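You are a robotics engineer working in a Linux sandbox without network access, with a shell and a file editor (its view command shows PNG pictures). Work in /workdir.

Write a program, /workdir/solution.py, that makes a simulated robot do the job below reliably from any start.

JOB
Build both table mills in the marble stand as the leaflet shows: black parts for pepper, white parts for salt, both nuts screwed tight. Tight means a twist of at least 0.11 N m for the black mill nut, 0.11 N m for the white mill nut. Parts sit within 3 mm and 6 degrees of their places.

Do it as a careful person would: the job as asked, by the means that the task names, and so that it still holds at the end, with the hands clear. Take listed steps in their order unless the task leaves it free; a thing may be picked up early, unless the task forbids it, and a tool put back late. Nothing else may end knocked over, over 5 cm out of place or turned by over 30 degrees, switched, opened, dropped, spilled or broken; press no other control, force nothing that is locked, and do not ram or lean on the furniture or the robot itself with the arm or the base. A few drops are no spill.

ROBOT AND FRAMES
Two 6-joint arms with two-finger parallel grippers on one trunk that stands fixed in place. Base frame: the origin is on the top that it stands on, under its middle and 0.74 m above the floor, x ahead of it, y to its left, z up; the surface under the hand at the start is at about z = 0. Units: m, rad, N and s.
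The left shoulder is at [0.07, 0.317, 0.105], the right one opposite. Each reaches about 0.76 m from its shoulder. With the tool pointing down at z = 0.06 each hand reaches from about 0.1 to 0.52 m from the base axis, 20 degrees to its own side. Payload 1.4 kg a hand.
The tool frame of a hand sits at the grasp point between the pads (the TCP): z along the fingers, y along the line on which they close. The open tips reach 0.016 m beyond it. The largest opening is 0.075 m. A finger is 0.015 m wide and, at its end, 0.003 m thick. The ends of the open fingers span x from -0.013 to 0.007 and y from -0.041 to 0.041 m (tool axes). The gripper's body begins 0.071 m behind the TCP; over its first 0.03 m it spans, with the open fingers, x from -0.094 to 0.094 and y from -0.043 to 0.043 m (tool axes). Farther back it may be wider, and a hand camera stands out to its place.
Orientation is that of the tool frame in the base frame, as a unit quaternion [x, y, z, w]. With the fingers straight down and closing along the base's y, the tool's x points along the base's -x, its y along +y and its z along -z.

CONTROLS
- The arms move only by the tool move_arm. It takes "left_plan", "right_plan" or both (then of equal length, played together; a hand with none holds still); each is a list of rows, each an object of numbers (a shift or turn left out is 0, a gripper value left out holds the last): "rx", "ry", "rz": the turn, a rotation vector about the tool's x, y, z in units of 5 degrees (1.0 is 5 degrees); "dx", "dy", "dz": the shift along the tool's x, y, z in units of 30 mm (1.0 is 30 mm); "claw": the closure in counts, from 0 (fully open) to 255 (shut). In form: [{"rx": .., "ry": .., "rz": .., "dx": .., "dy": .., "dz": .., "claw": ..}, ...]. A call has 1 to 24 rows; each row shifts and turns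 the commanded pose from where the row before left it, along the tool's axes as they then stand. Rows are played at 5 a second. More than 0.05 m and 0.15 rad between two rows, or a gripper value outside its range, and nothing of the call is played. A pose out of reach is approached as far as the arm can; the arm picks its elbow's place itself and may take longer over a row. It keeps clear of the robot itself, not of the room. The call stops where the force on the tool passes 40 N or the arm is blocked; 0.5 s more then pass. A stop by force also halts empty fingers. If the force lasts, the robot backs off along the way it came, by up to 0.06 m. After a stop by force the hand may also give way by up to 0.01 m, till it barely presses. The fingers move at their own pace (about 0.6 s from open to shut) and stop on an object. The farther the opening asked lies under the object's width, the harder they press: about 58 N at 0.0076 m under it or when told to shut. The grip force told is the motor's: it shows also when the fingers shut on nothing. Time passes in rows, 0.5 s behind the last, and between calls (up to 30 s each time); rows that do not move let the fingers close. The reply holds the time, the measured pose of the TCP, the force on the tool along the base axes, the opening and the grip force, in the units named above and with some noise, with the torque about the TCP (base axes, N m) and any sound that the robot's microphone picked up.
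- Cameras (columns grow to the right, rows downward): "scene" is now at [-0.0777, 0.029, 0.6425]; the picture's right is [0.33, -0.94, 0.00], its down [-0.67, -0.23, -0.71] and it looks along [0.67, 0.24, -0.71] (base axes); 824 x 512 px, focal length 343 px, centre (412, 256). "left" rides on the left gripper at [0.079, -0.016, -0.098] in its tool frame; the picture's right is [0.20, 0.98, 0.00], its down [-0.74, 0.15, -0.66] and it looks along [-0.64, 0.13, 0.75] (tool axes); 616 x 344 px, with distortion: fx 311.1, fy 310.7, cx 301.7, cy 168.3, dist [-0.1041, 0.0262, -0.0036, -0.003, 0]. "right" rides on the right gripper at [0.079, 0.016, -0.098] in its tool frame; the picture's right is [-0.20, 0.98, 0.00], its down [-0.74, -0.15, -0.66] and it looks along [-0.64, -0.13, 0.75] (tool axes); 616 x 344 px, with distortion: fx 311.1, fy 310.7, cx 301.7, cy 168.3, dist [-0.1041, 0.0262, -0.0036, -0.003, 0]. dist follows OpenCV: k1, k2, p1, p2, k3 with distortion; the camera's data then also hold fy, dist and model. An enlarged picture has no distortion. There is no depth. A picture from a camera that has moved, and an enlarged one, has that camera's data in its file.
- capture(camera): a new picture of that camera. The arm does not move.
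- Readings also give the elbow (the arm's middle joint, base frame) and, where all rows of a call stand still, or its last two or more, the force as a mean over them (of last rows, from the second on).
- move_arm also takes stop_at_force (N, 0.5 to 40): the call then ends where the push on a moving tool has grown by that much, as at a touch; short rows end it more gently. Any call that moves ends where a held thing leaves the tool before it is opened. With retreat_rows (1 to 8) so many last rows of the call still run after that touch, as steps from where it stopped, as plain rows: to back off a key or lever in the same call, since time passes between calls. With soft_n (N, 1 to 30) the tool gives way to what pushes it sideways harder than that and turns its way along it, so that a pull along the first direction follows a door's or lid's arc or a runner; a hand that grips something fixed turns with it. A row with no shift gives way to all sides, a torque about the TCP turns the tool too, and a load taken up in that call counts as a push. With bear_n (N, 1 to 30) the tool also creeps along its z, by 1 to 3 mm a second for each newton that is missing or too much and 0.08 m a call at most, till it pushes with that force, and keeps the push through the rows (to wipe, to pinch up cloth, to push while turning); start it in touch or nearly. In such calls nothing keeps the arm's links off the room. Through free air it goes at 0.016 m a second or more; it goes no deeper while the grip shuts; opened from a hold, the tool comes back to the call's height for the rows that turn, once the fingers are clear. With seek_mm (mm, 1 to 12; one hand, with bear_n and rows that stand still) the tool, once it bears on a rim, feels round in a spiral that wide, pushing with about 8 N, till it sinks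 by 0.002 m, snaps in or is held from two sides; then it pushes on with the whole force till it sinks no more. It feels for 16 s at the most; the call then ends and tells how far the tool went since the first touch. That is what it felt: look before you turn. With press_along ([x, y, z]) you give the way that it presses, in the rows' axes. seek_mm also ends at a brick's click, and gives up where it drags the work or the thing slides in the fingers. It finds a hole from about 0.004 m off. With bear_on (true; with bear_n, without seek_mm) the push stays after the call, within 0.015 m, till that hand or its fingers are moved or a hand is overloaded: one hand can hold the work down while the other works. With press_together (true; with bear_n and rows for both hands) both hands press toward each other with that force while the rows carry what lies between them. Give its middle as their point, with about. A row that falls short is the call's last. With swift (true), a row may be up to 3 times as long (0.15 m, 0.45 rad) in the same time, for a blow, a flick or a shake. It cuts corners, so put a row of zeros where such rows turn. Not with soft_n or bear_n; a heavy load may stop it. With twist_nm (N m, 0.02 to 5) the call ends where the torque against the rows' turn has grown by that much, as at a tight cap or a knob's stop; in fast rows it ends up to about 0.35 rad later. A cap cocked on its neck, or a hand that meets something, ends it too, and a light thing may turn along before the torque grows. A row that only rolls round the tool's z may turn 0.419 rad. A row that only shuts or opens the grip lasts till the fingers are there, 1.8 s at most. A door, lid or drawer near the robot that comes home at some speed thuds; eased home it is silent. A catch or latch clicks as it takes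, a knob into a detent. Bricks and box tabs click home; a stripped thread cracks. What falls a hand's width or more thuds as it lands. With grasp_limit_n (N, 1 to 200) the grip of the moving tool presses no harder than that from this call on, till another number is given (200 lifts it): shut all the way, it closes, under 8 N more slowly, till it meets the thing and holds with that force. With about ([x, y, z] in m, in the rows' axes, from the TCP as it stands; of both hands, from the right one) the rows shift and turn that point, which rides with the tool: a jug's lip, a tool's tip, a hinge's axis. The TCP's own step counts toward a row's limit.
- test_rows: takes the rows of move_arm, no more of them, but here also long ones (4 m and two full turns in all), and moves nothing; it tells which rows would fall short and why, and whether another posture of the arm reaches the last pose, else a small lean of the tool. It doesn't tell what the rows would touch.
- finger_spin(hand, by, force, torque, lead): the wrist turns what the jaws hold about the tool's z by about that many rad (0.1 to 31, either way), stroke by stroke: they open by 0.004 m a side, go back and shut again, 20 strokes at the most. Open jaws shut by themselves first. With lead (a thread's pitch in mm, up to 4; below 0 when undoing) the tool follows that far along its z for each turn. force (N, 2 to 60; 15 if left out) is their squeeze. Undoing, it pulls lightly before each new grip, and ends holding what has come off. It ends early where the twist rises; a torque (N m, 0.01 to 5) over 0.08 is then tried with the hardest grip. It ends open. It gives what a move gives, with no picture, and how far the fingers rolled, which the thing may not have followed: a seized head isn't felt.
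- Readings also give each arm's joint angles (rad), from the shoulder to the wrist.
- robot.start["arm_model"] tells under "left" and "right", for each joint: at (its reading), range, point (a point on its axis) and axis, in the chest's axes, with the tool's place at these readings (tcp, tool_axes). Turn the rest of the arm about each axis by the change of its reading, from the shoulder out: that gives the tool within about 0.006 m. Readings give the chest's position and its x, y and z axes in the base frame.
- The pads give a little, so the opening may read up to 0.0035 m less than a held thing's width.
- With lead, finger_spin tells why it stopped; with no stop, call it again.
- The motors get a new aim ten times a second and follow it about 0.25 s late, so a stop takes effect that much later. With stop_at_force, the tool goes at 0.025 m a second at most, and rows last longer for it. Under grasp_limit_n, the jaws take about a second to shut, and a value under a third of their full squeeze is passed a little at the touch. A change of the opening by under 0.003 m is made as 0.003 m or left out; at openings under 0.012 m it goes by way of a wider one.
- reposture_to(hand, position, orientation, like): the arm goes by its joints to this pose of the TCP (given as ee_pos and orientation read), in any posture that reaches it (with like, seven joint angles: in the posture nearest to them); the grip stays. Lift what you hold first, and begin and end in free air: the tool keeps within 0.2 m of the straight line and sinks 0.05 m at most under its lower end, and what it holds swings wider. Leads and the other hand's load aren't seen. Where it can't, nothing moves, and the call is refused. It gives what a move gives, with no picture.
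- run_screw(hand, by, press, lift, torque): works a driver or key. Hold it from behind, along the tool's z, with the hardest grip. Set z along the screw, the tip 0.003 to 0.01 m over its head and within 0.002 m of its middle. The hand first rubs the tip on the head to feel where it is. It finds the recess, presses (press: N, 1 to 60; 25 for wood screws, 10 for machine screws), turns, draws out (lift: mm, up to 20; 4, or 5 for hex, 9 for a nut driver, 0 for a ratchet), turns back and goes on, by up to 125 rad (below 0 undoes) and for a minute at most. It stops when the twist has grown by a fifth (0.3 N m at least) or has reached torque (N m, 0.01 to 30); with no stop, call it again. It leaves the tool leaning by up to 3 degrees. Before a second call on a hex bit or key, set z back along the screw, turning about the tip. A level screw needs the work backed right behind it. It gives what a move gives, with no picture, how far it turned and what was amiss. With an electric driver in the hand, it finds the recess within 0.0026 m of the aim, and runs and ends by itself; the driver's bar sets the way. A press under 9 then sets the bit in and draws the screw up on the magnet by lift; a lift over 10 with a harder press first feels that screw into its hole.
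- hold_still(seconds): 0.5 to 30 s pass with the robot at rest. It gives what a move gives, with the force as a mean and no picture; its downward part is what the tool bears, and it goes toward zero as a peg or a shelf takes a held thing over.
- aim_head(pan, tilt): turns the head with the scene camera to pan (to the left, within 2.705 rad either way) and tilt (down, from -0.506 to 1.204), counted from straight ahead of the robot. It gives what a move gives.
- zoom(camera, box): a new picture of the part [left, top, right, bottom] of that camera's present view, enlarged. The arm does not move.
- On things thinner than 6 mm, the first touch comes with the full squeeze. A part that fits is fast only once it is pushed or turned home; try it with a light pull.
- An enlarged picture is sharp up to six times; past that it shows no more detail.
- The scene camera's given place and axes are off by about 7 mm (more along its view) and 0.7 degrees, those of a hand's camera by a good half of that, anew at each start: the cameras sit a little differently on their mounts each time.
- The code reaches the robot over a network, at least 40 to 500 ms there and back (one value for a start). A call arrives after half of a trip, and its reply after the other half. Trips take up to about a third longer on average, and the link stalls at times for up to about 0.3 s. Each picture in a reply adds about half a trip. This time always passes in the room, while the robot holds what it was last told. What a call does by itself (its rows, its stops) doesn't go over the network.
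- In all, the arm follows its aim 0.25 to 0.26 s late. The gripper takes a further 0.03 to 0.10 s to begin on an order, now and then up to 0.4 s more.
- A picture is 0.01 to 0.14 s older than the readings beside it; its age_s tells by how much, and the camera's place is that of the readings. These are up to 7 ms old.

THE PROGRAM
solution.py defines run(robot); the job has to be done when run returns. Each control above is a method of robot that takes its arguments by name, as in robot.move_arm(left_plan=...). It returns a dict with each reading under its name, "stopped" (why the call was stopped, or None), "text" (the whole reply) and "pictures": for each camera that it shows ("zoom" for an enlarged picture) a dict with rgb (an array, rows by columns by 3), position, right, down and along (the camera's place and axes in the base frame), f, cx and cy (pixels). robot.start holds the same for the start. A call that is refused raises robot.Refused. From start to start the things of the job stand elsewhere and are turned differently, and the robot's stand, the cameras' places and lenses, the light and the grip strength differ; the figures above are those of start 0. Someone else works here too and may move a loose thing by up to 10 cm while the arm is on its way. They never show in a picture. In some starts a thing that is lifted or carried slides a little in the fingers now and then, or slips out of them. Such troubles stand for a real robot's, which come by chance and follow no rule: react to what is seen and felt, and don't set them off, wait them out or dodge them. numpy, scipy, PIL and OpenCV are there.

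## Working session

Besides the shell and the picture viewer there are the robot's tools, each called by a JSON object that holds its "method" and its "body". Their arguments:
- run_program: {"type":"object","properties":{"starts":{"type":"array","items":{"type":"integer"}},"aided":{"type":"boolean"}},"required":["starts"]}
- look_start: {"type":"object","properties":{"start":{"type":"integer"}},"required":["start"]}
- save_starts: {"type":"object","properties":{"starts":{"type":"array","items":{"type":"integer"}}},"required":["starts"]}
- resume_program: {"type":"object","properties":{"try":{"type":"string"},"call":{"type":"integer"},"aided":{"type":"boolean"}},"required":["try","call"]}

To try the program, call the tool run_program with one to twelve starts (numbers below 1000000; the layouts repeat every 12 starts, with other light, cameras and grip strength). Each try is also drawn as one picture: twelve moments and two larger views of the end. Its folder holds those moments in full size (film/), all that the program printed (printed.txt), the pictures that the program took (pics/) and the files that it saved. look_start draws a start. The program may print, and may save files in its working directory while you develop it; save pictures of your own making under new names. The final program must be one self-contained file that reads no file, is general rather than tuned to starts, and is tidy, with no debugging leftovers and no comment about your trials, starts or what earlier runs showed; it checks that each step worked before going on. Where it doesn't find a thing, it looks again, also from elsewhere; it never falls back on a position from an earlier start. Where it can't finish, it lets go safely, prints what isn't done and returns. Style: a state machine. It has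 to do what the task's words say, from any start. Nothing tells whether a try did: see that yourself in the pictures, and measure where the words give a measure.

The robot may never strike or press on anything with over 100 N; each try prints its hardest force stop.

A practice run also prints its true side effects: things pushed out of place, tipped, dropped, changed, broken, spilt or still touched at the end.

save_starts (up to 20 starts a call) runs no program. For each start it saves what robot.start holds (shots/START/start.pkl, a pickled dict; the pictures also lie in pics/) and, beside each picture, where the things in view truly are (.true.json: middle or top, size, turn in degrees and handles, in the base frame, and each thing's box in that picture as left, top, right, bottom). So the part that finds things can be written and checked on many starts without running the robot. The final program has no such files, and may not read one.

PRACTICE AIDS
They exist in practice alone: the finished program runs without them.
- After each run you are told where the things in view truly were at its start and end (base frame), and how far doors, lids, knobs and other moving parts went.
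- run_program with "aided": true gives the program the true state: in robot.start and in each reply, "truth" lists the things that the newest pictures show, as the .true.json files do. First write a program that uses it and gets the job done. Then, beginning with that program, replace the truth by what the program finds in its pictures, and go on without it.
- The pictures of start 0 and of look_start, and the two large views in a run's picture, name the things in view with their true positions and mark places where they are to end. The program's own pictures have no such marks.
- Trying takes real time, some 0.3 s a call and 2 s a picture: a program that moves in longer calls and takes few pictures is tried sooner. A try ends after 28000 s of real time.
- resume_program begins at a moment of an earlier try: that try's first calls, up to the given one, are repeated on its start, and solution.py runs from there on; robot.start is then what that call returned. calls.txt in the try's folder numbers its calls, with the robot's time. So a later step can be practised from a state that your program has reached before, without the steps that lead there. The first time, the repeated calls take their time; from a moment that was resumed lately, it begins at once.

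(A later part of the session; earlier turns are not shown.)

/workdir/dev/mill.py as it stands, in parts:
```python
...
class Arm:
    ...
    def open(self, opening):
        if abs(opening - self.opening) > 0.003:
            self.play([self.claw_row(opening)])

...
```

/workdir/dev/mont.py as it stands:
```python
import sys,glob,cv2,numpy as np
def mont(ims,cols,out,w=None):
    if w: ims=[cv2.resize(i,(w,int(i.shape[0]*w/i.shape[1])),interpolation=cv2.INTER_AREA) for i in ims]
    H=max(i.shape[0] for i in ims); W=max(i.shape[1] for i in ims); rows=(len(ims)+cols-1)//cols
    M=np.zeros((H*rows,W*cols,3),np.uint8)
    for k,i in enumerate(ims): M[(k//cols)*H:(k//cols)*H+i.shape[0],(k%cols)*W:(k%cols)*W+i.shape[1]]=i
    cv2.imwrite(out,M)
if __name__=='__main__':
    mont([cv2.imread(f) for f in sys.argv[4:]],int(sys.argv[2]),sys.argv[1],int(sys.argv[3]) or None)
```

```bash
cd /workdir/runs/014_start0; head -c 16000 printed.txt
```

```text
[2 t0 cpu0] WAKE
[15 t16 cpu1] SURVEY
    stand [372.84 291.3 ] -86.0 lack [] clutter 11 crs0.80 jab0.72 crs0.81 jaw0.86 cob0.88 cow0.89 nuw0.95 nub0.85 rib0.91 riw0.93 sps0.74 sps0.73
[41 t16 cpu9] PICK right black jar [ 526.45 -119.     74.  ]  lean 0.5
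    recog 44 jar-0.1:0.82/0.84 jar+1.0:0.76/0.84 jar+1.0:0.76/0.84 jar-0.0:0.81/0.83 pale 0.27 off [-12.11  -4.91  -2.95]
[46 t37 cpu11] PICK right black jar [ 514.34 -123.91   28.  ] lying lean 0.3
    recog 49 jar-0.0:0.45/0.48 jar+0.0:0.48/0.47 jar+0.0:0.44/0.43 jar-0.0:0.37/0.40 pale 1.27 off [14.8  16.34 13.52]
pick: the black jar is not where it was seen
[49 t42 cpu12] RECOVER
[50 t46 cpu12] SURVEY
    stand [372.05 290.81] -86.0 lack [] clutter 11 crs0.80 jab0.72 crs0.81 jaw0.87 cob0.88 cow0.89 nuw0.95 nub0.84 rib0.91 riw0.93 sps0.74 sps0.82L
[80 t50 cpu20] PICK right black jar [ 526.45 -119.     74.  ]  lean 0.5
    recog 83 jar-0.1:0.87/0.89 jar-0.1:0.86/0.88 jar+1.0:0.76/0.84 jar+1.0:0.76/0.83 pale 0.26 off [-10.84  -2.91  -4.51]
[85 t70 cpu22] PICK right black jar [ 515.61 -121.91   28.  ] lying lean 0.3
    recog 88 jar+1.0:0.77/0.85 jar-0.0:0.62/0.62 jar+0.0:0.60/0.61 jar+0.0:0.56/0.57 pale 0.37 off [ 2.93 -0.45 39.32]
[90 t81 cpu23] PICK right black jar [ 518.54 -122.36   74.  ]  lean 0.6
    recog 93 jar-0.1:0.85/0.85 jar+1.0:0.75/0.83 jar+1.0:0.75/0.83 jar-0.1:0.72/0.74 pale 0.27 off [-4.34 -0.54 -6.  ]
[95 t91 cpu25] PICK right black jar [ 514.19 -122.9    28.  ] lying lean 0.4
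    recog 98 jar+1.0:0.74/0.82 jar-0.0:0.66/0.65 jar+0.0:0.62/0.62 jar+0.1:0.60/0.60 pale 0.3 off [ 4.62  1.48 36.89]
[100 t101 cpu27] PICK right black jar [ 518.81 -121.42   74.  ]  lean 0.5
    recog 103 jar-0.0:0.81/0.83 jar+1.0:0.72/0.79 jar+1.0:0.71/0.79 jar-0.0:0.66/0.67 pale 0.24 off [-5.7  -2.37 -3.32]
[105 t111 cpu29] PICK right black jar [ 513.11 -123.79   28.  ] lying lean 0.3
    recog 108 jar-0.1:0.59/0.60 jar+0.0:0.54/0.58 jar-0.1:0.50/0.51 jar-0.1:0.44/0.45 pale 0.99 off [ 12.61 -43.33   3.08]
[110 t122 cpu31] PICK right black jar [ 525.73 -167.12   28.  ] lying lean 0.25
    recog 113 jar-0.0:0.50/0.51 jar-0.0:0.44/0.49 jar+0.0:0.46/0.46 jar+0.0:0.46/0.45 pale 1.01 off [-0.12 -4.45 14.66]
pick: the black jar is not where it was seen
[113 t126 cpu32] RECOVER
[114 t130 cpu32] SURVEY
    stand [371.7  290.59] -86.0 lack [] clutter 11 crs0.80 crs0.80 jaw0.87 cob0.88 cow0.89 nuw0.95 nub0.85 rib0.91 riw0.94 sps0.74 sps0.75 jab0.72
[149 t134 cpu46] PICK right black jar [ 527.44 -116.02   74.  ]  lean 0.5
    recog 152 jar+1.0:0.75/0.83 jar+1.0:0.75/0.83 jar-0.1:0.81/0.82 jar-0.0:0.70/0.71 pale 0.36 off [-10.12  -1.97 -10.1 ]
      look 154 0.79 [ 30.17  -2.06 116.54]
      look 156 0.78 [33.17 -2.02 93.85]
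      look 158 0.75 [34.2  -1.53 83.52]
      look 160 0.75 [34.76 -1.22 82.71]
      grip 163 [34.76  0.   82.72] -> [33.53 -1.19 82.78] [-0.47  0.01 -0.88] w 0.05
[163 t167 cpu48] DELIVER
      stop 166 stopped in row 16 (right hand): the force on the tool changed by as mu [ 0.8  0.8 -0.5] [ 0.01 -0.01  0.  ]
[168 t178 cpu48] SURVEY
    stand [371.55 290.5 ] -86.0 lack [] clutter 11 jab0.87 crs0.80 jaw0.86 crs0.82 cob0.88 cow0.89 nuw0.95 nub0.85 rib0.91 riw0.93 sps0.79 sps0.84L
[199 t183 cpu55] PICK left black jar [194.35  17.43  74.  ]  lean 0.5
    recog 202 jar-0.0:0.87/0.89 jar+1.0:0.72/0.79 jar+1.0:0.72/0.79 jar-0.1:0.72/0.74 pale 0.17 off [4.35 7.06 2.81]
[204 t204 cpu56] PICK right black jar [198.7   24.49  28.  ] lying lean 0.4
    recog 207 jar+1.0:0.52/0.58 jar-0.0:0.54/0.55 jar-0.1:0.49/0.51 jar-0.1:0.48/0.50 pale 0.89 off [ -0.58 -23.85  30.97]
pick: the black jar is not where it was seen
[207 t209 cpu58] RECOVER
[208 t213 cpu58] SURVEY
    stand [371.49 290.45] -86.0 lack [] clutter 11 jab0.86 crs0.80 jaw0.86 crs0.81 cob0.87 nuw0.95 cow0.89 nub0.85 riw0.93 rib0.91 sps0.72 sps0.73
[237 t218 cpu64] PICK left black jar [194.22  17.41  74.  ]  lean 0.5
    recog 240 jar+0.0:0.79/0.81 jar-0.0:0.76/0.78 jar+1.0:0.70/0.77 jar+1.0:0.69/0.77 pale 0.18 off [4.35 7.47 2.81]
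[242 t238 cpu66] PICK right black jar [198.57  24.88  28.  ] lying lean 0.45
    recog 245 jar+1.0:0.54/0.60 jar-0.1:0.56/0.59 jar-0.1:0.50/0.53 jar-0.1:0.50/0.51 pale 0.83 off [ -2.92 -22.13  19.8 ]
pick: the black jar is not where it was seen
[245 t243 cpu68] RECOVER
[246 t246 cpu68] SURVEY
    stand [371.45 290.44] -86.0 lack [] clutter 11 jab0.86 crs0.80 jaw0.86 crs0.81 cob0.88 cow0.90 nuw0.95 nub0.85 rib0.91 riw0.93 sps0.74 sps0.84L
[277 t251 cpu75] PICK left black jar [194.22  17.41  74.  ]  lean 0.5
    recog 280 jar-0.0:0.80/0.81 jar+1.0:0.71/0.79 jar+1.0:0.71/0.79 jar-0.1:0.70/0.72 pale 0.16 off [4.09 8.27 3.47]
[282 t273 cpu77] PICK right black jar [198.3   25.67  28.  ] lying lean 0.5
    recog 285 jar+1.0:0.55/0.62 jar-0.1:0.53/0.56 jar-0.0:0.53/0.54 jar-0.0:0.50/0.51 pale 0.75 off [ -4.04 -20.27  19.66]
[287 t285 cpu79] PICK left black jar [194.27   5.41  74.  ]  lean 0.5
    recog 290 jar-0.0:0.92/0.95 jar+1.0:0.73/0.81 jar+1.0:0.73/0.81 jar-0.0:0.79/0.81 pale 0.18 off [ 3.51 16.92  1.28]
[292 t296 cpu81] PICK left black jar [197.78  22.33  28.  ] lying lean 0.1
    recog 295 jar+1.0:0.78/0.86 jar-0.1:0.65/0.67 jar-0.0:0.63/0.66 jar-0.0:0.45/0.47 pale 0.34 off [-0.34  1.66 47.57]
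[297 t307 cpu83] PICK left black jar [197.44  23.99  74.  ]  lean 0.5
    recog 300 jar-0.0:0.89/0.91 jar+1.0:0.75/0.82 jar+1.0:0.75/0.82 jar+0.0:0.70/0.71 pale 0.16 off [1.83 0.62 5.29]
[302 t317 cpu85] PICK right black jar [199.27  24.61  28.  ] lying lean 0.1
    recog 305 jar-0.0:0.59/0.58 jar-0.0:0.50/0.52 jar-0.0:0.50/0.52 jar-0.0:0.48/0.49 pale 1.41 off [-37.68   1.54   0.06]
[307 t328 cpu86] SURVEY
    stand [371.44 290.44] -86.0 lack [] clutter 11 jab0.87 crs0.80 jaw0.86 crs0.82 cob0.88 cow0.89 nuw0.95 nub0.85 riw0.93 rib0.91 sps0.73 sps0.83L
[339 t330 cpu95] PICK left black jar [184.37  20.21  74.  ]  lean 0.5
    recog 342 jar+0.0:0.87/0.89 jar+1.0:0.73/0.80 jar+1.0:0.73/0.80 jar-0.1:0.72/0.74 pale 0.18 off [3.3  7.13 2.34]
[344 t352 cpu96] PICK left black jar [187.67  27.34  28.  ] lying lean 0.0
    recog 347 jar+1.0:0.76/0.84 jar-0.0:0.59/0.60 jar-0.1:0.57/0.59 jar-0.1:0.54/0.56 pale 0.2 off [-0.07 -2.44 46.36]
[349 t364 cpu98] PICK left black jar [187.6  24.9  74. ]  lean 0.5
    recog 352 jar+0.0:0.88/0.91 jar+1.0:0.70/0.77 jar+1.0:0.70/0.77 jar-0.0:0.68/0.70 pale 0.17 off [1.63 2.18 2.13]
[354 t374 cpu100] PICK right black jar [189.23  27.08  28.  ] lying lean 0.5
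    recog 357 jar+1.0:0.47/0.52 jar-0.0:0.52/0.52 jar+0.0:0.46/0.47 jar-0.0:0.45/0.46 pale 0.81 off [ -4.06 -24.4   20.74]
pick: the black jar is not where it was seen
[357 t380 cpu101] RECOVER
[358 t383 cpu101] SURVEY
    stand [371.44 290.43] -86.0 lack [] clutter 11 jab0.87 crs0.80 jaw0.86 crs0.82 cob0.88 nuw0.95 cow0.89 nub0.85 rib0.91 riw0.93 sps0.75 sps0.83L
[390 t388 cpu109] PICK left black jar [184.37  20.2   74.  ]  lean 0.5
    recog 393 jar-0.0:0.87/0.90 jar+1.0:0.71/0.79 jar+1.0:0.71/0.79 jar-0.1:0.68/0.70 pale 0.15 off [3.98 7.07 1.92]
[395 t410 cpu111] PICK left black jar [188.35  27.26  28.  ] lying lean 0.0
    recog 398 jar+1.0:0.76/0.84 jar-0.0:0.61/0.63 jar-0.0:0.59/0.61 jar-0.1:0.55/0.56 pale 0.21 off [-0.5  -2.34 46.25]
[400 t421 cpu112] PICK left black jar [187.85  24.93  74.  ]  lean 0.5
    recog 403 jar+0.0:0.84/0.86 jar+1.0:0.72/0.79 jar+1.0:0.72/0.79 jar-0.0:0.76/0.78 pale 0.16 off [1.08 3.16 3.52]
[405 t432 cpu114] PICK right black jar [188.93  28.09  28.  ] lying lean 0.4
    recog 408 jar-0.0:0.47/0.50 jar-0.0:0.46/0.49 jar-0.0:0.40/0.41 jar+0.1:0.41/0.41 pale 0.8 off [-23.74  22.31 -23.87]
pick: the black jar is not where it was seen
[408 t437 cpu116] RECOVER
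[409 t440 cpu116] SURVEY
    stand [371.44 290.43] -86.0 lack [] clutter 11 jab0.87 crs0.80 jaw0.86 crs0.81 cob0.88 nuw0.95 cow0.90 nub0.85 riw0.94 rib0.91 sps0.73 sps0.73
[438 t445 cpu122] PICK left black jar [184.37  20.2   74.  ]  lean 0.5
    recog 441 jar-0.0:0.88/0.91 jar+1.0:0.72/0.80 jar+1.0:0.72/0.80 jar-0.1:0.66/0.68 pale 0.17 off [4.07 6.76 2.01]
[443 t466 cpu124] PICK left black jar [188.43  26.96  28.  ] lying lean 0.0
    recog 446 jar+1.0:0.76/0.84 jar-0.0:0.59/0.61 jar-0.1:0.59/0.61 jar-0.1:0.55/0.56 pale 0.18 off [-0.43 -1.98 45.76]
[448 t477 cpu126] PICK left black jar [188.    24.98  74.  ]  lean 0.6
    recog 451 jar+1.0:0.74/0.81 jar+1.0:0.74/0.81 jar-0.0:0.80/0.80 jar-0.0:0.67/0.68 pale 0.33 off [ 0.58 -0.36 -4.8 ]
      look 453 0.73 [ 40.4    1.02 116.12]
      look 455 0.66 [40.18 -0.42 87.99]
      look 457 0.70 [41.99  0.79 79.58]
      look 459 0.70 [40.85  0.46 77.86]
      grip 462 [40.85  0.   77.86] -> [38.98  0.18 77.61] [-0.56  0.   -0.83] w 0.0503
[462 t493 cpu128] DELIVER
      grip 465 [38.98  0.18 77.61] -> [39.3  -0.75 77.72] [-0.56  0.01 -0.83] w 0.0503
      469 G [-6.15 -3.77 40.9 ] 2.0 true [-6.14 -4.42 42.    2.  ]  r[-6.37 -5.61 42.08]0.95/0.63 s[-3.66 -1.79 39.33]0.88/0.52
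      grip 471 [39.3  -0.75 77.72] -> [39.9   0.02 77.68] [-0.57  0.   -0.82] w 0.0503
      473 G [-0.01 -0.23 26.14] 1.5 true [-0.14 -1.42 27.    2.  ]  r[-0.12 -2.49 27.59]0.79/0.67 s[ 0.3  -0.12 27.39]0.87/0.48
      grip 475 [39.9   0.02 77.68] -> [38.91  0.1  78.08] [-0.56  0.01 -0.83] w 0.0503
      477 G [ 0.02  2.47 21.06] 1.1 true [-0.14  1.58 22.    1.  ]  r[-0.07  0.79 22.16]0.79/0.64 s[ 0.65  2.91 21.49]0.87/0.47
      grip 479 [38.91  0.1  78.08] -> [38.67 -0.09 78.59] [-0.56  0.01 -0.83] w 0.0503
      481 G [-0.23  1.05 19.93] 0.7 true [-0.14  0.58 21.    1.  ]  r[-0.37 -0.86 21.12]0.77/0.64 s[ 0.28  1.29 20.49]0.88/0.46
      grip 483 [38.67 -0.09 78.59] -> [38.71 -0.8  78.31] [-0.56  0.01 -0.83] w 0.0503
      485 G [-0.12  0.39  1.23] 1.0 true [ 0.86 -0.42  0.    1.  ]  r[0.06 1.9  0.59]0.74/0.60 s[0.09 0.66 0.07]0.83/0.43
      489 G [0.25 0.1  0.33] 0.7 true [-0.14 -0.42  0.    0.  ]  r[ 0.23 -0.54  0.63]0.75/0.77 s[ 0.39 -0.02  0.38]0.93/0.75
the black jar is in the pepper mill
[492 t525 cpu132] PICK left white jar [336.94  74.03  74.  ]  lean 0.5
    recog 495 jar+1.0:0.79/0.87 jar+1.0:0.79/0.86 jar-0.0:0.81/0.82 jar-0.1:0.67/0.69 pale 1.72 off [-0.69  4.19 -4.34]
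      look 497 0.81 [ 33.22   1.83 117.54]
      look 499 0.79 [35.48  0.26 94.82]
      look 501 0.78 [33.88 -1.19 80.21]
      look 503 0.77 [34.99 -1.11 81.07]
      look 505 0.80 [34.9   0.09 82.99]
      grip 508 [34.9   0.   82.99] -> [34.    0.1  84.46] [-0.48 -0.   -0.88] w 0.0495
[508 t542 cpu134] DELIVER
      grip 511 [34.    0.1  84.46] -> [33.95 -0.27 84.27] [-0.48  0.   -0.88] w 0.0495
      515 G [-4.06 -2.04 44.97] 2.9 true [-3.82 -2.69 42.    2.  ]  r[-3.88  1.43 42.95]0.95/0.77 s[-2.24 -1.07 40.8 ]0.73/0.65
      grip 517 [33.95 -0.27 84.27] -> [33.94 -0.32 84.01] [-0.47  0.   -0.88] w 0.0495
      519 G [ 1.23  2.53 22.57] 1.7 true [ 0.18  2.31 23.    2.  ]  r[ 1.03  0.88 23.73]0.94/0.79 s[-0.79  1.62 25.8 ]0.72/0.67
      grip 521 [33.94 -0.32 84.01] -> [34.15 -0.31 83.82] [-0.47  0.   -0.88] w 0.0495
      523 G [ 0.88  0.43 21.22] 1.6 true [ 1.18  0.31 22.    1.  ]  r[ 0.72 -2.09 22.64]0.92/0.83 s[ 1.38  0.67 21.9 ]0.68/0.70
      grip 525 [34.15 -0.31 83.82] -> [34.13 -0.28 83.84] [-0.47  0.   -0.88] w 0.0495
      527 G [-0.33  0.14 20.49] 0.9 true [ 0.18 -0.69 21.    1.  ]  r[-0.51 -2.17 21.74]0.94/0.82 s[ 0.6   0.55 21.32]0.71/0.69
      grip 529 [34.13 -0.28 83.84] -> [34.36 -0.03 83.98] [-0.47 -0.   -0.88] w 0.0495
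      531 G [-0.67  0.33 19.88] 0.8 true [-0.82  0.31 20.    1.  ]  r[-0.77 -2.17 21.23]0.94/0.82 s[-0.48  0.47 20.87]0.70/0.70
      grip 533 [34.36 -0.03 83.98] -> [33.83 -0.27 84.07] [-0.47  0.   -0.88] w 0.0495
      535 G [-1.39  0.01 -1.09] 2.0 true [-1.82 -0.69  0.    1.  ]  r[-1.64 -1.94  0.9 ]0.87/0.82 s[-0.59  0.31  0.22]0.64/0.65
      539 G [-1.03 -0.19  0.81] 0.2 true [-0.82 -0.69  0.    0.  ]  r[-1.17 -1.29  1.15]0.86/0.84 s[0.01 0.23 0.31]0.68/0.83
the white jar is in the salt mill
[542 t574 cpu138] PICK left steel spring [138.72 457.45   8.  ]  lean 0.3
    recog 546 spring+1.0:0.75/0.68 spring-0.0:0.67/0.60 spring+1.0:0.63/0.56 spring-0.0:0.53/0.46 pale 0.86 off [-4.28 -2.81 -1.96]
      look 548 0.64 [-1.65 -4.16 58.13]
      look 550 0.64 [-0.75 -0.12 32.61]
      stop 551 stopped in row 3 (left hand): the force on the tool changed by as much [0.5 0.5 0.9] [ 0.   -0.01  0.  ]
      look 552 0.66 [-0.38 -1.37 19.76]
      grip 555 [-0.38  0.   19.76] -> [ 0.03  0.63 19.62] [-0.31 -0.01 -0.95] w 0.0114
[555 t590 cpu139] DELIVER
      561 G [ -6.99  -2.48 174.41] 4.0 true [  0.   1. 177.   3.   0.]  l[ -4.3    0.19 165.28]0.69/0.76 r[ -1.31   0.33 179.24]0.78/0.79
      564 G [  2.22  15.58 155.58] 3.2 true [  6.   1. 161.   2.   0.]  l[ -3.16  15.99 152.37]0.73/0.64 r[  7.9   13.34 161.44]0.79/0.75
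      567 G [  9.63   9.99 135.62] 1.5 true [  5. -15. 160.   4.   0.]  l[ -4.53   1.24 151.53]0.72/0.62 r[  2.67  -2.92 132.75]0.81/0.53
      570 G [-14.61 -12.54 171.9 ] 4.2 true [ -4. -26. 177.   5.   0.]  l[ -9.79  -5.72 157.74]0.50/0.57 r[ -5.96  -6.36 178.7 ]0.78/0.55
      573 G [  9.35   8.15 140.71] 4.7 true [  9. -15. 160.   5.   0.]  l[ -1.05   3.08 147.69]0.71/0.61 r[ 12.16   0.49 144.74]0.80/0.46
      576 G [ -2.92   2.08 144.27] 2.6 true [ -2. -21. 170.   8.   0.]  l[ -2.92   2.08 144.27]0.61/0.64 r nopart
      579 G [ -3.21   1.55 148.83] 1.6 true [  0. -23. 178.   9.   0.]  l[ -3.21   1.55 148.83]0.67/0.68 r nopart
      582 G [ -2.35   1.07 150.49] 1.8 true [  2. -24. 182.   9.   0.]  l[ -2.35   1.07 150.49]0.69/0.64 r nopart
deliver: the spring does not come in line with the pepper mill
[582 t613 cpu142] RECOVER
[583 t615 cpu142] SURVEY
    stand [371.31 290.51] -86.0 lack [('spring', 'steel')] clutter 10 crs0.84 crs0.82 cob0.88 nuw0.94 cow0.88 rib0.91 nub0.83 riw0.94 sps0.82
[605 t620 cpu148] DELIVER
      611 G [ -4.57  19.13 172.05] 4.9 true [  6. -21. 211.   5.   0.]  l[ -4.57  19.13 172.05]0.69/0.61 r nopart
      614 G [  3.8   16.14 158.73] 3.1 true [  7. -35. 199.   5.   0.]  l[  3.8   16.14 158.73]0.77/0.74 r nopart
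      617 G [  2.68   7.55 151.8 ] 1.9 true [  3. -53. 197.   7.   0.]  l[  2.68   7.55 151.8 ]0.74/0.74 r nopart
      620 G [ -1.98   2.13 153.07] 0.8 true [ -1. -60. 199.   8.   0.]  l[ -1.98   2.13 153.07]0.71/0.73 r nopart
      623 G [ -0.98   0.83 152.28] 1.3 true [  0. -63. 199.   8.   0.]  l[ -0.98   0.83 152.28]0.71/0.81 r nopart
      626 G [ -0.03   0.39 150.78] 1.0 true [  2. -64. 198.   9.   0.]  l[ -0.03   0.39 150.78]0.69/0.80 r nopart
      629 G [ 10.23   4.49 119.16] 9.8 true [  1. -64. 150.   9.   0.]  l[  5.35   3.39 116.87]0.67/0.68 r[ 14.93   1.5  126.27]0.77/0.59
      632 G [14.3  -2.97 95.14] 4.9 true [-12. -69. 127.  16.   0.]  l[  5.13  -7.67 104.76]0.54/0.62 r[  9.88 -13.51  95.24]0.72/0.62
   ! 633 ['heard: thud']
      636 G [-2.87  9.27 94.23] 7.7 true [114.  28. -12.   0.   0.]  l[ -7.99   6.38 107.98]0.54/0.81 r[-8.36  0.08 90.91]0.77/0.66
deliver: the spring does not sit right in the pepper mill
[636 t655 cpu151] RECOVER
[636 t655 cpu151] SURVEY
    stand [371.22 290.56] -86.0 lack [] clutter 11 crs0.84 crs0.82 cob0.87 nuw0.95 nub0.84 cow0.89 rib0.91 riw0.93 sps0.81 sps0.73
[663 t663 cpu157] PICK left steel spring [492.53 375.56   8.  ]  lean 0.35
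    recog 666 spring+1.0:0.79/0.74 spring+1.0:0.78/0.72 spring+0.0:0.64/0.57 spring+0.0:0.48/0.41 pale 1.38 off [-5.94 -3.7  -5.73]
      look 668 0.80 [-4.39  1.43 56.72]
      look 670 0.76 [-1.38  0.23 31.79]
      look 672 0.76 [-0.16 -0.8  20.52]
      grip 675 [-0.16  0.   20.52] -> [-0.27  0.23 20.95] [-0.35 -0.02 -0.94] w 0.0118
[675 t686 cpu158] DELIVER
      681 G [ -1.62   0.24 179.79] 2.2 true [ -3.   1. 179.   4.   0.]  l[  0.14   0.68 178.06]0.67/0.71 r[ -1.25   0.73 180.47]0.71/0.71
      684 G [ -2.7   -0.86 159.12] 1.3 true [ -4.   0. 159.   2.   0.]  l[ -0.85  -0.41 157.37]0.69/0.69 r[ -2.39  -0.26 159.72]0.76/0.67
      687 G [ -0.21  -0.08 156.46] 0.9 true [ -1.   1. 156.   2.   0.]  l[  1.75   0.4  154.7 ]0.70/0.67 r[  0.08   0.56 157.07]0.73/0.57
      690 G [  2.7    0.25 100.25] 0.8 true [  0.   1. 102.   2.   0.]  l[  2.7    0
```

View /workdir/runs/014_start0/film.png

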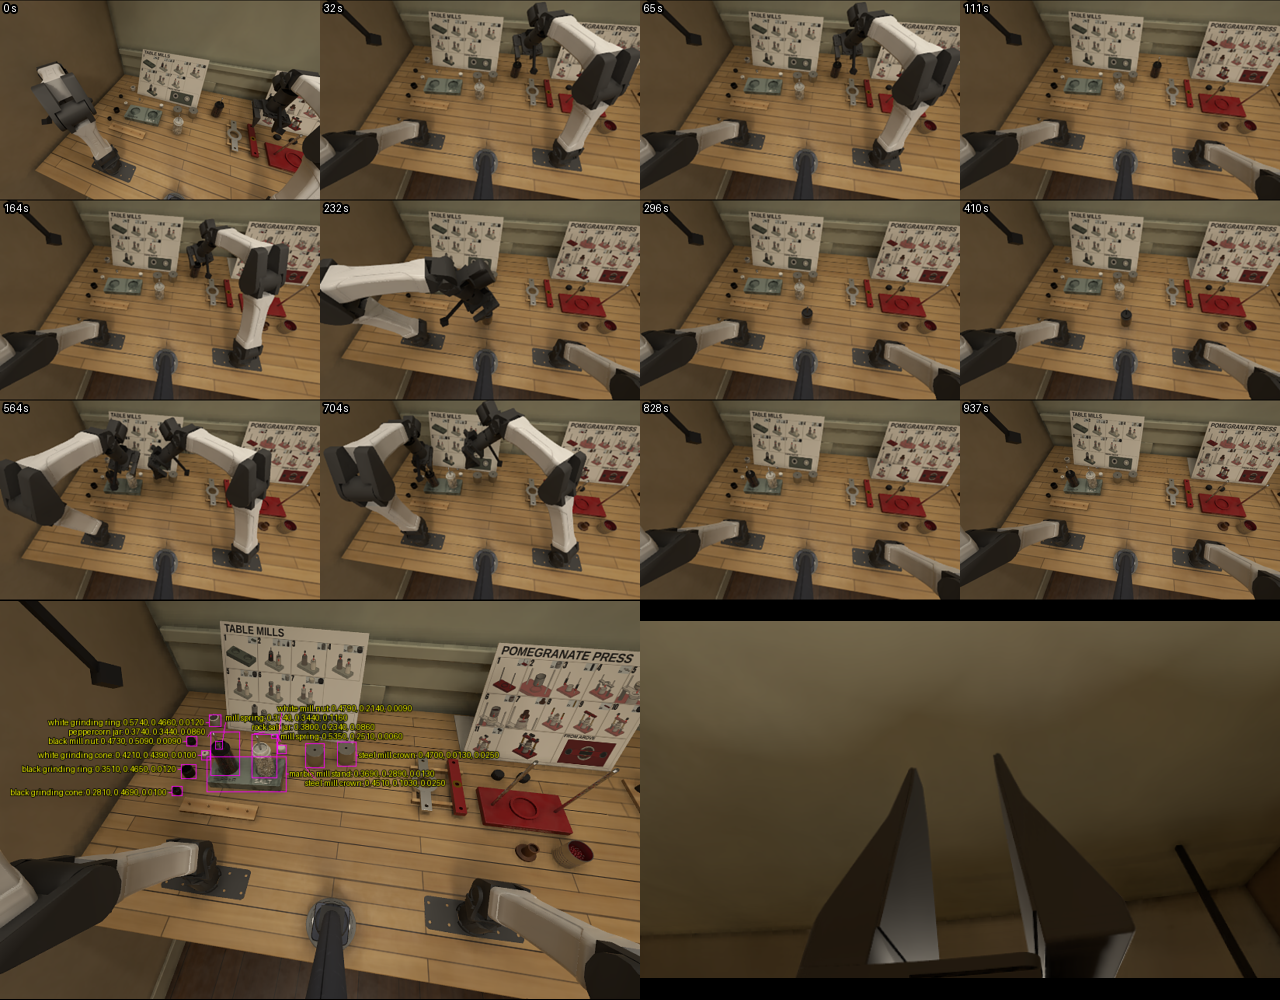

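```bash
cd /workdir; cat > dev/ovs.py <<'EOF'
import sys,glob,cv2,os
from mont import mont
run,cols,w=sys.argv[1],int(sys.argv[2]),int(sys.argv[3]); sel=[]
F=sorted(glob.glob(f'/workdir/runs/{run}*/ov/*.jpg'),key=lambda f:int(f.split('_')[-1][:-4]))
for a in sys.argv[4:]:
    lo,hi=(a.split('-')*2)[:2]
    sel+=[f for f in F if int(lo)<=int(os.path.basename(f)[:4])<=int(hi)]
mont([cv2.imread(f) for f in sel],cols,'/tmp/a.png',w or None)
EOF
cd dev; python ovs.py 014 3 0 555-571 675-690; tail -c +16000 ../runs/014_start0/printed.txt | head -c 6000
```

```text
0.25 100.25]0.69/0.54 r nopart
      694 G [ 2.7   0.31 96.29] 0.4 true [ 0.  0. 96.  0.  0.]  l[ 0.03 -0.4  96.22]0.71/0.70 r[ 5.71  0.91 99.1 ]0.74/0.67
the steel spring is in the pepper mill
[697 t714 cpu160] PICK left steel spring [524.77 242.42   8.  ]  lean 0.5
    recog 700 spring+0.0:0.75/0.69 spring+1.0:0.50/0.41 spring-0.0:0.47/0.39 spring+1.0:0.48/0.39 pale 0.74 off [-0.46  3.65 -4.62]
choose: neither hand can get at the steel spring
[702 t723 cpu160] RECOVER
[702 t723 cpu160] SURVEY
    stand [371.21 290.57] -86.0 lack [] clutter 11 crs0.84 crs0.81 cob0.87 nuw0.95 nub0.84 cow0.89 riw0.93 rib0.91 sps0.71
[730 t723 cpu167] PICK left steel spring [524.72 242.51   8.  ]  lean 0.5
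    recog 733 spring-0.0:0.70/0.64 spring+0.0:0.50/0.41 spring+1.0:0.48/0.40 spring+0.0:0.47/0.39 pale 0.75 off [-0.39  3.53 -4.99]
choose: neither hand can get at the steel spring
[735 t743 cpu168] RECOVER
[735 t743 cpu168] SURVEY
    stand [371.2  290.57] -86.0 lack [] clutter 11 crs0.84 crs0.81 cob0.87 nuw0.95 nub0.84 cow0.89 riw0.93 rib0.91 sps0.67
[763 t743 cpu174] PICK left steel spring [524.84 242.45   8.  ]  lean 0.5
    recog 766 spring-0.0:0.60/0.53 spring+1.0:0.51/0.43 spring-0.0:0.50/0.43 spring+0.0:0.51/0.43 pale 0.57 off [-2.25  2.84 -5.28]
[768 t762 cpu175] PICK left steel spring [522.58 245.29   6.5 ] lying lean 0.35
    recog 771 spring+0.0:0.79/0.74 spring-0.0:0.78/0.72 spring-0.0:0.72/0.66 spring+1.0:0.55/0.49 pale 0.65 off [-0.45 -2.38  0.82]
      look 773 0.52 [-11.03  -5.15  42.38]
      look 775 0.51 [-4.77 -0.66 24.49]
      look 777 0.58 [-10.17  -2.74  12.15]
      look 779 0.65 [-10.55  -2.47   9.01]
      look 781 0.64 [-10.45  -0.61   7.64]
      stop 783 stopped in row 4 (left hand): the held thing left the tool; the comman [-2.6  0.3  0. ] [-0.01 -0.02  0.  ]
pick: the left arm stopped in row 4 (left hand): the held thing left the tool
[783 t779 cpu175] RECOVER
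[785 t782 cpu175] SURVEY
    stand [371.2  290.58] -86.0 lack [] clutter 11 crs0.84 crs0.82 cob0.88 nuw0.95 nub0.84 cow0.88 riw0.94 rib0.91 sps0.67L
[811 t787 cpu182] PICK right steel spring [ 19.96 -59.13   6.5 ] lying lean 0.6
   ! 813 ["right hand out of reach, approached as far as the arm can: row 18 (row 18: the arm would meet the robot's body; short by 0.006 m and 0.017 rad)"]
pick: the right arm did not get to where it was sent
[813 t803 cpu182] RECOVER
[813 t803 cpu182] SURVEY
    stand [371.21 290.54] -86.0 lack [] clutter 11 crs0.84 crs0.83 cob0.88 nuw0.95 nub0.84 cow0.88 rib0.91 riw0.94 sps0.67L
[835 t808 cpu188] PICK right steel spring [ 19.96 -59.13   6.5 ] lying lean 0.6
   ! 836 ["right hand out of reach, approached as far as the arm can: row 19 (row 19: the arm would meet the robot's body; short by 0.025 m and 0.087 rad)"]
pick: the right arm did not get to where it was sent
[836 t821 cpu188] RECOVER
[837 t823 cpu188] SURVEY
    stand [371.21 290.53] -86.0 lack [] clutter 11 crs0.84 crs0.82 cob0.88 nuw0.95 nub0.84 cow0.88 rib0.91 riw0.94 sps0.67L
[859 t827 cpu194] PICK right steel spring [ 19.96 -59.13   6.5 ] lying lean 0.6
   ! 860 ["right hand out of reach, approached as far as the arm can: row 19 (row 19: the arm would meet the robot's body; short by 0.024 m and 0.087 rad)"]
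pick: the right arm did not get to where it was sent
[860 t840 cpu194] RECOVER
[860 t840 cpu194] SURVEY
    stand [371.21 290.53] -86.0 lack [] clutter 11 crs0.84 crs0.83 cob0.88 nuw0.95 nub0.84 cow0.88 rib0.91 riw0.94 sps0.67L
[882 t845 cpu200] PICK right steel spring [ 19.96 -59.13   6.5 ] lying lean 0.6
   ! 883 ["right hand out of reach, approached as far as the arm can: row 18 (row 18: the arm would meet the robot's body; short by 0.006 m and 0.017 rad)"]
pick: the right arm did not get to where it was sent
[883 t858 cpu200] RECOVER
[883 t858 cpu200] SURVEY
    stand [371.21 290.53] -86.0 lack [] clutter 11 crs0.84 crs0.83 cob0.88 nuw0.95 nub0.84 cow0.88 rib0.91 riw0.94 sps0.67L
[905 t862 cpu206] PICK right steel spring [ 19.96 -59.13   6.5 ] lying lean 0.6
   ! 906 ["right hand out of reach, approached as far as the arm can: row 19 (row 19: the arm would meet the robot's body; short by 0.025 m and 0.087 rad)"]
pick: the right arm did not get to where it was sent
[906 t876 cpu206] RECOVER
[907 t878 cpu206] SURVEY
    stand [371.22 290.54] -86.0 lack [] clutter 11 crs0.84 crs0.82 cob0.88 nuw0.95 nub0.84 cow0.88 rib0.91 riw0.94 sps0.67L
[929 t882 cpu212] PICK right steel spring [ 19.96 -59.13   6.5 ] lying lean 0.6
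   ! 930 ["right hand out of reach, approached as far as the arm can: row 19 (row 19: the arm would meet the robot's body; short by 0.024 m and 0.087 rad)"]
pick: the right arm did not get to where it was sent
[930 t895 cpu212] RECOVER
[931 t897 cpu212] SURVEY
    stand [371.22 290.54] -86.0 lack [] clutter 11 crs0.84 crs0.83 cob0.88 nuw0.95 nub0.84 cow0.88 rib0.91 riw0.94 sps0.67L
[953 t902 cpu219] PICK right steel spring [ 19.96 -59.13   6.5 ] lying lean 0.6
   ! 954 ["right hand out of reach, approached as far as the arm can: row 18 (row 18: the arm would meet the robot's body; short by 0.006 m and 0.017 rad)"]
pick: the right arm did not get to where it was sent
[954 t915 cpu219] RECOVER
[954 t915 cpu219] SURVEY
    stand [371.21 290.54] -86.0 lack [] clutter 11 crs0.84 crs0.82 cob0.88 nuw0.95 nub0.84 cow0.88 rib0.91 riw0.94 sps0.67L
[976 t919 cpu224] PICK right steel spring [ 19.96 -59.13   6.5 ] lying lean 0.6
   ! 977 ["right hand out of reach, approached as far as the arm can: row 19 (row 19: the arm would meet the robot's body; short by 0.025 m and 0.087 rad)"]
pick: the right arm did not get to where it was sent
[977 t932 cpu224] GIVE_UP
not done: the pepper mill lacks its ring, cone, crown, nut
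not done: the salt mill lacks its spring, ring, cone, crown, nut
[978 t937 cpu224] END
```

View /tmp/a.png

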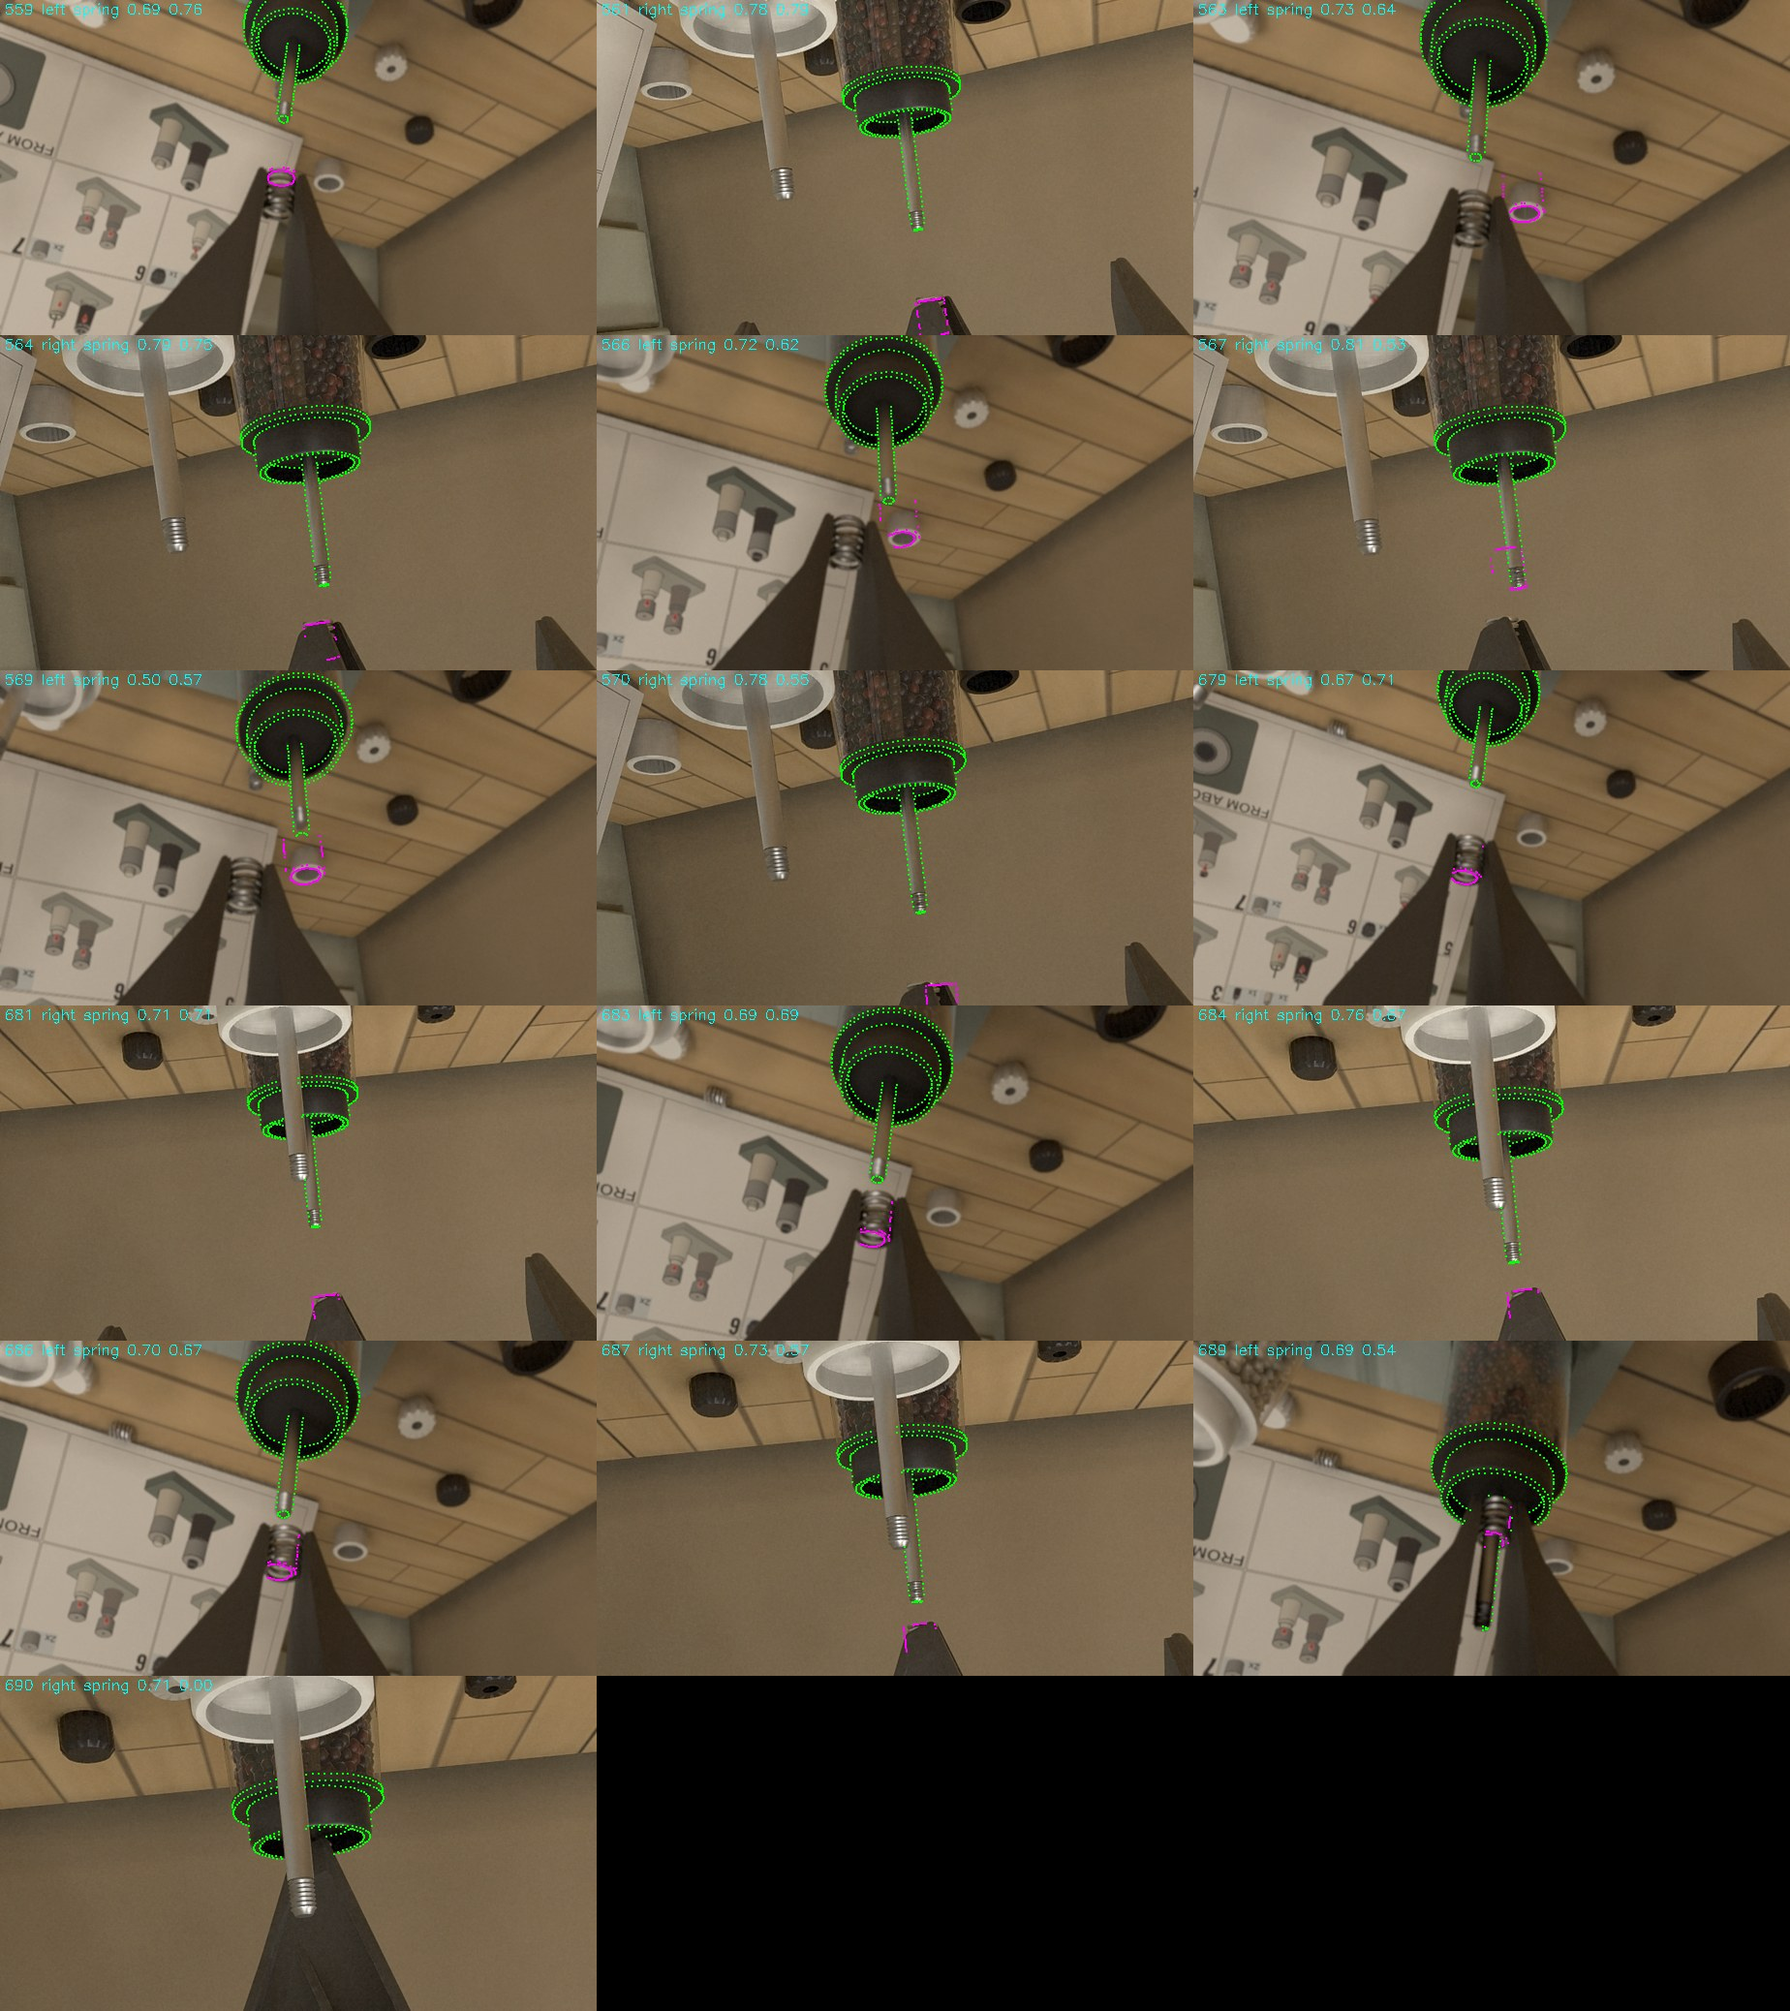

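```bash
cd /workdir/dev; ls ../runs/014_start0/ov | grep pkl | sed -n 60,140p | tr '\n' ' '; cat > t10.py <<'EOF'
import pickle,glob,cv2,numpy as np,sys
from mont import mont
ims=[]
for n in sys.argv[2:]:
    r=pickle.load(open(sorted(glob.glob(f'/workdir/runs/{sys.argv[1]}*/ov/{int(n):04d}_*.pkl'))[0],'rb'))
    ims.append((255*(r['rgb'][:,:,::-1]/255.)**(1/1.5)).astype(np.uint8))
mont(ims,3,'/tmp/a.png')
EOF
python t10.py 014 546 550 552 668 672 700 771 777 781
```

```text
0518_59.pkl 0519_60.pkl 0522_61.pkl 0523_62.pkl 0526_63.pkl 0527_64.pkl 0530_65.pkl 0531_66.pkl 0534_67.pkl 0535_68.pkl 0538_69.pkl 0539_70.pkl 0546_71.pkl 0548_72.pkl 0550_73.pkl 0552_74.pkl 0559_75.pkl 0561_76.pkl 0563_77.pkl 0564_78.pkl 0566_79.pkl 0567_80.pkl 0569_81.pkl 0570_82.pkl 0572_83.pkl 0573_84.pkl 0575_85.pkl 0576_86.pkl 0578_87.pkl 0579_88.pkl 0581_89.pkl 0582_90.pkl 0609_91.pkl 0611_92.pkl 0613_93.pkl 0614_94.pkl 0616_95.pkl 0617_96.pkl 0619_97.pkl 0620_98.pkl 0622_99.pkl 0623_100.pkl 0625_101.pkl 0626_102.pkl 0628_103.pkl 0629_104.pkl 0631_105.pkl 0632_106.pkl 0635_107.pkl 0636_108.pkl 0666_109.pkl 0668_110.pkl 0670_111.pkl 0672_112.pkl 0679_113.pkl 0681_114.pkl 0683_115.pkl 0684_116.pkl 0686_117.pkl 0687_118.pkl 0689_119.pkl 0690_120.pkl 0693_121.pkl 0694_122.pkl 0700_123.pkl 0733_124.pkl 0766_125.pkl 0771_126.pkl 0773_127.pkl 0775_128.pkl 0777_129.pkl 0779_130.pkl 0781_131.pkl 
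```

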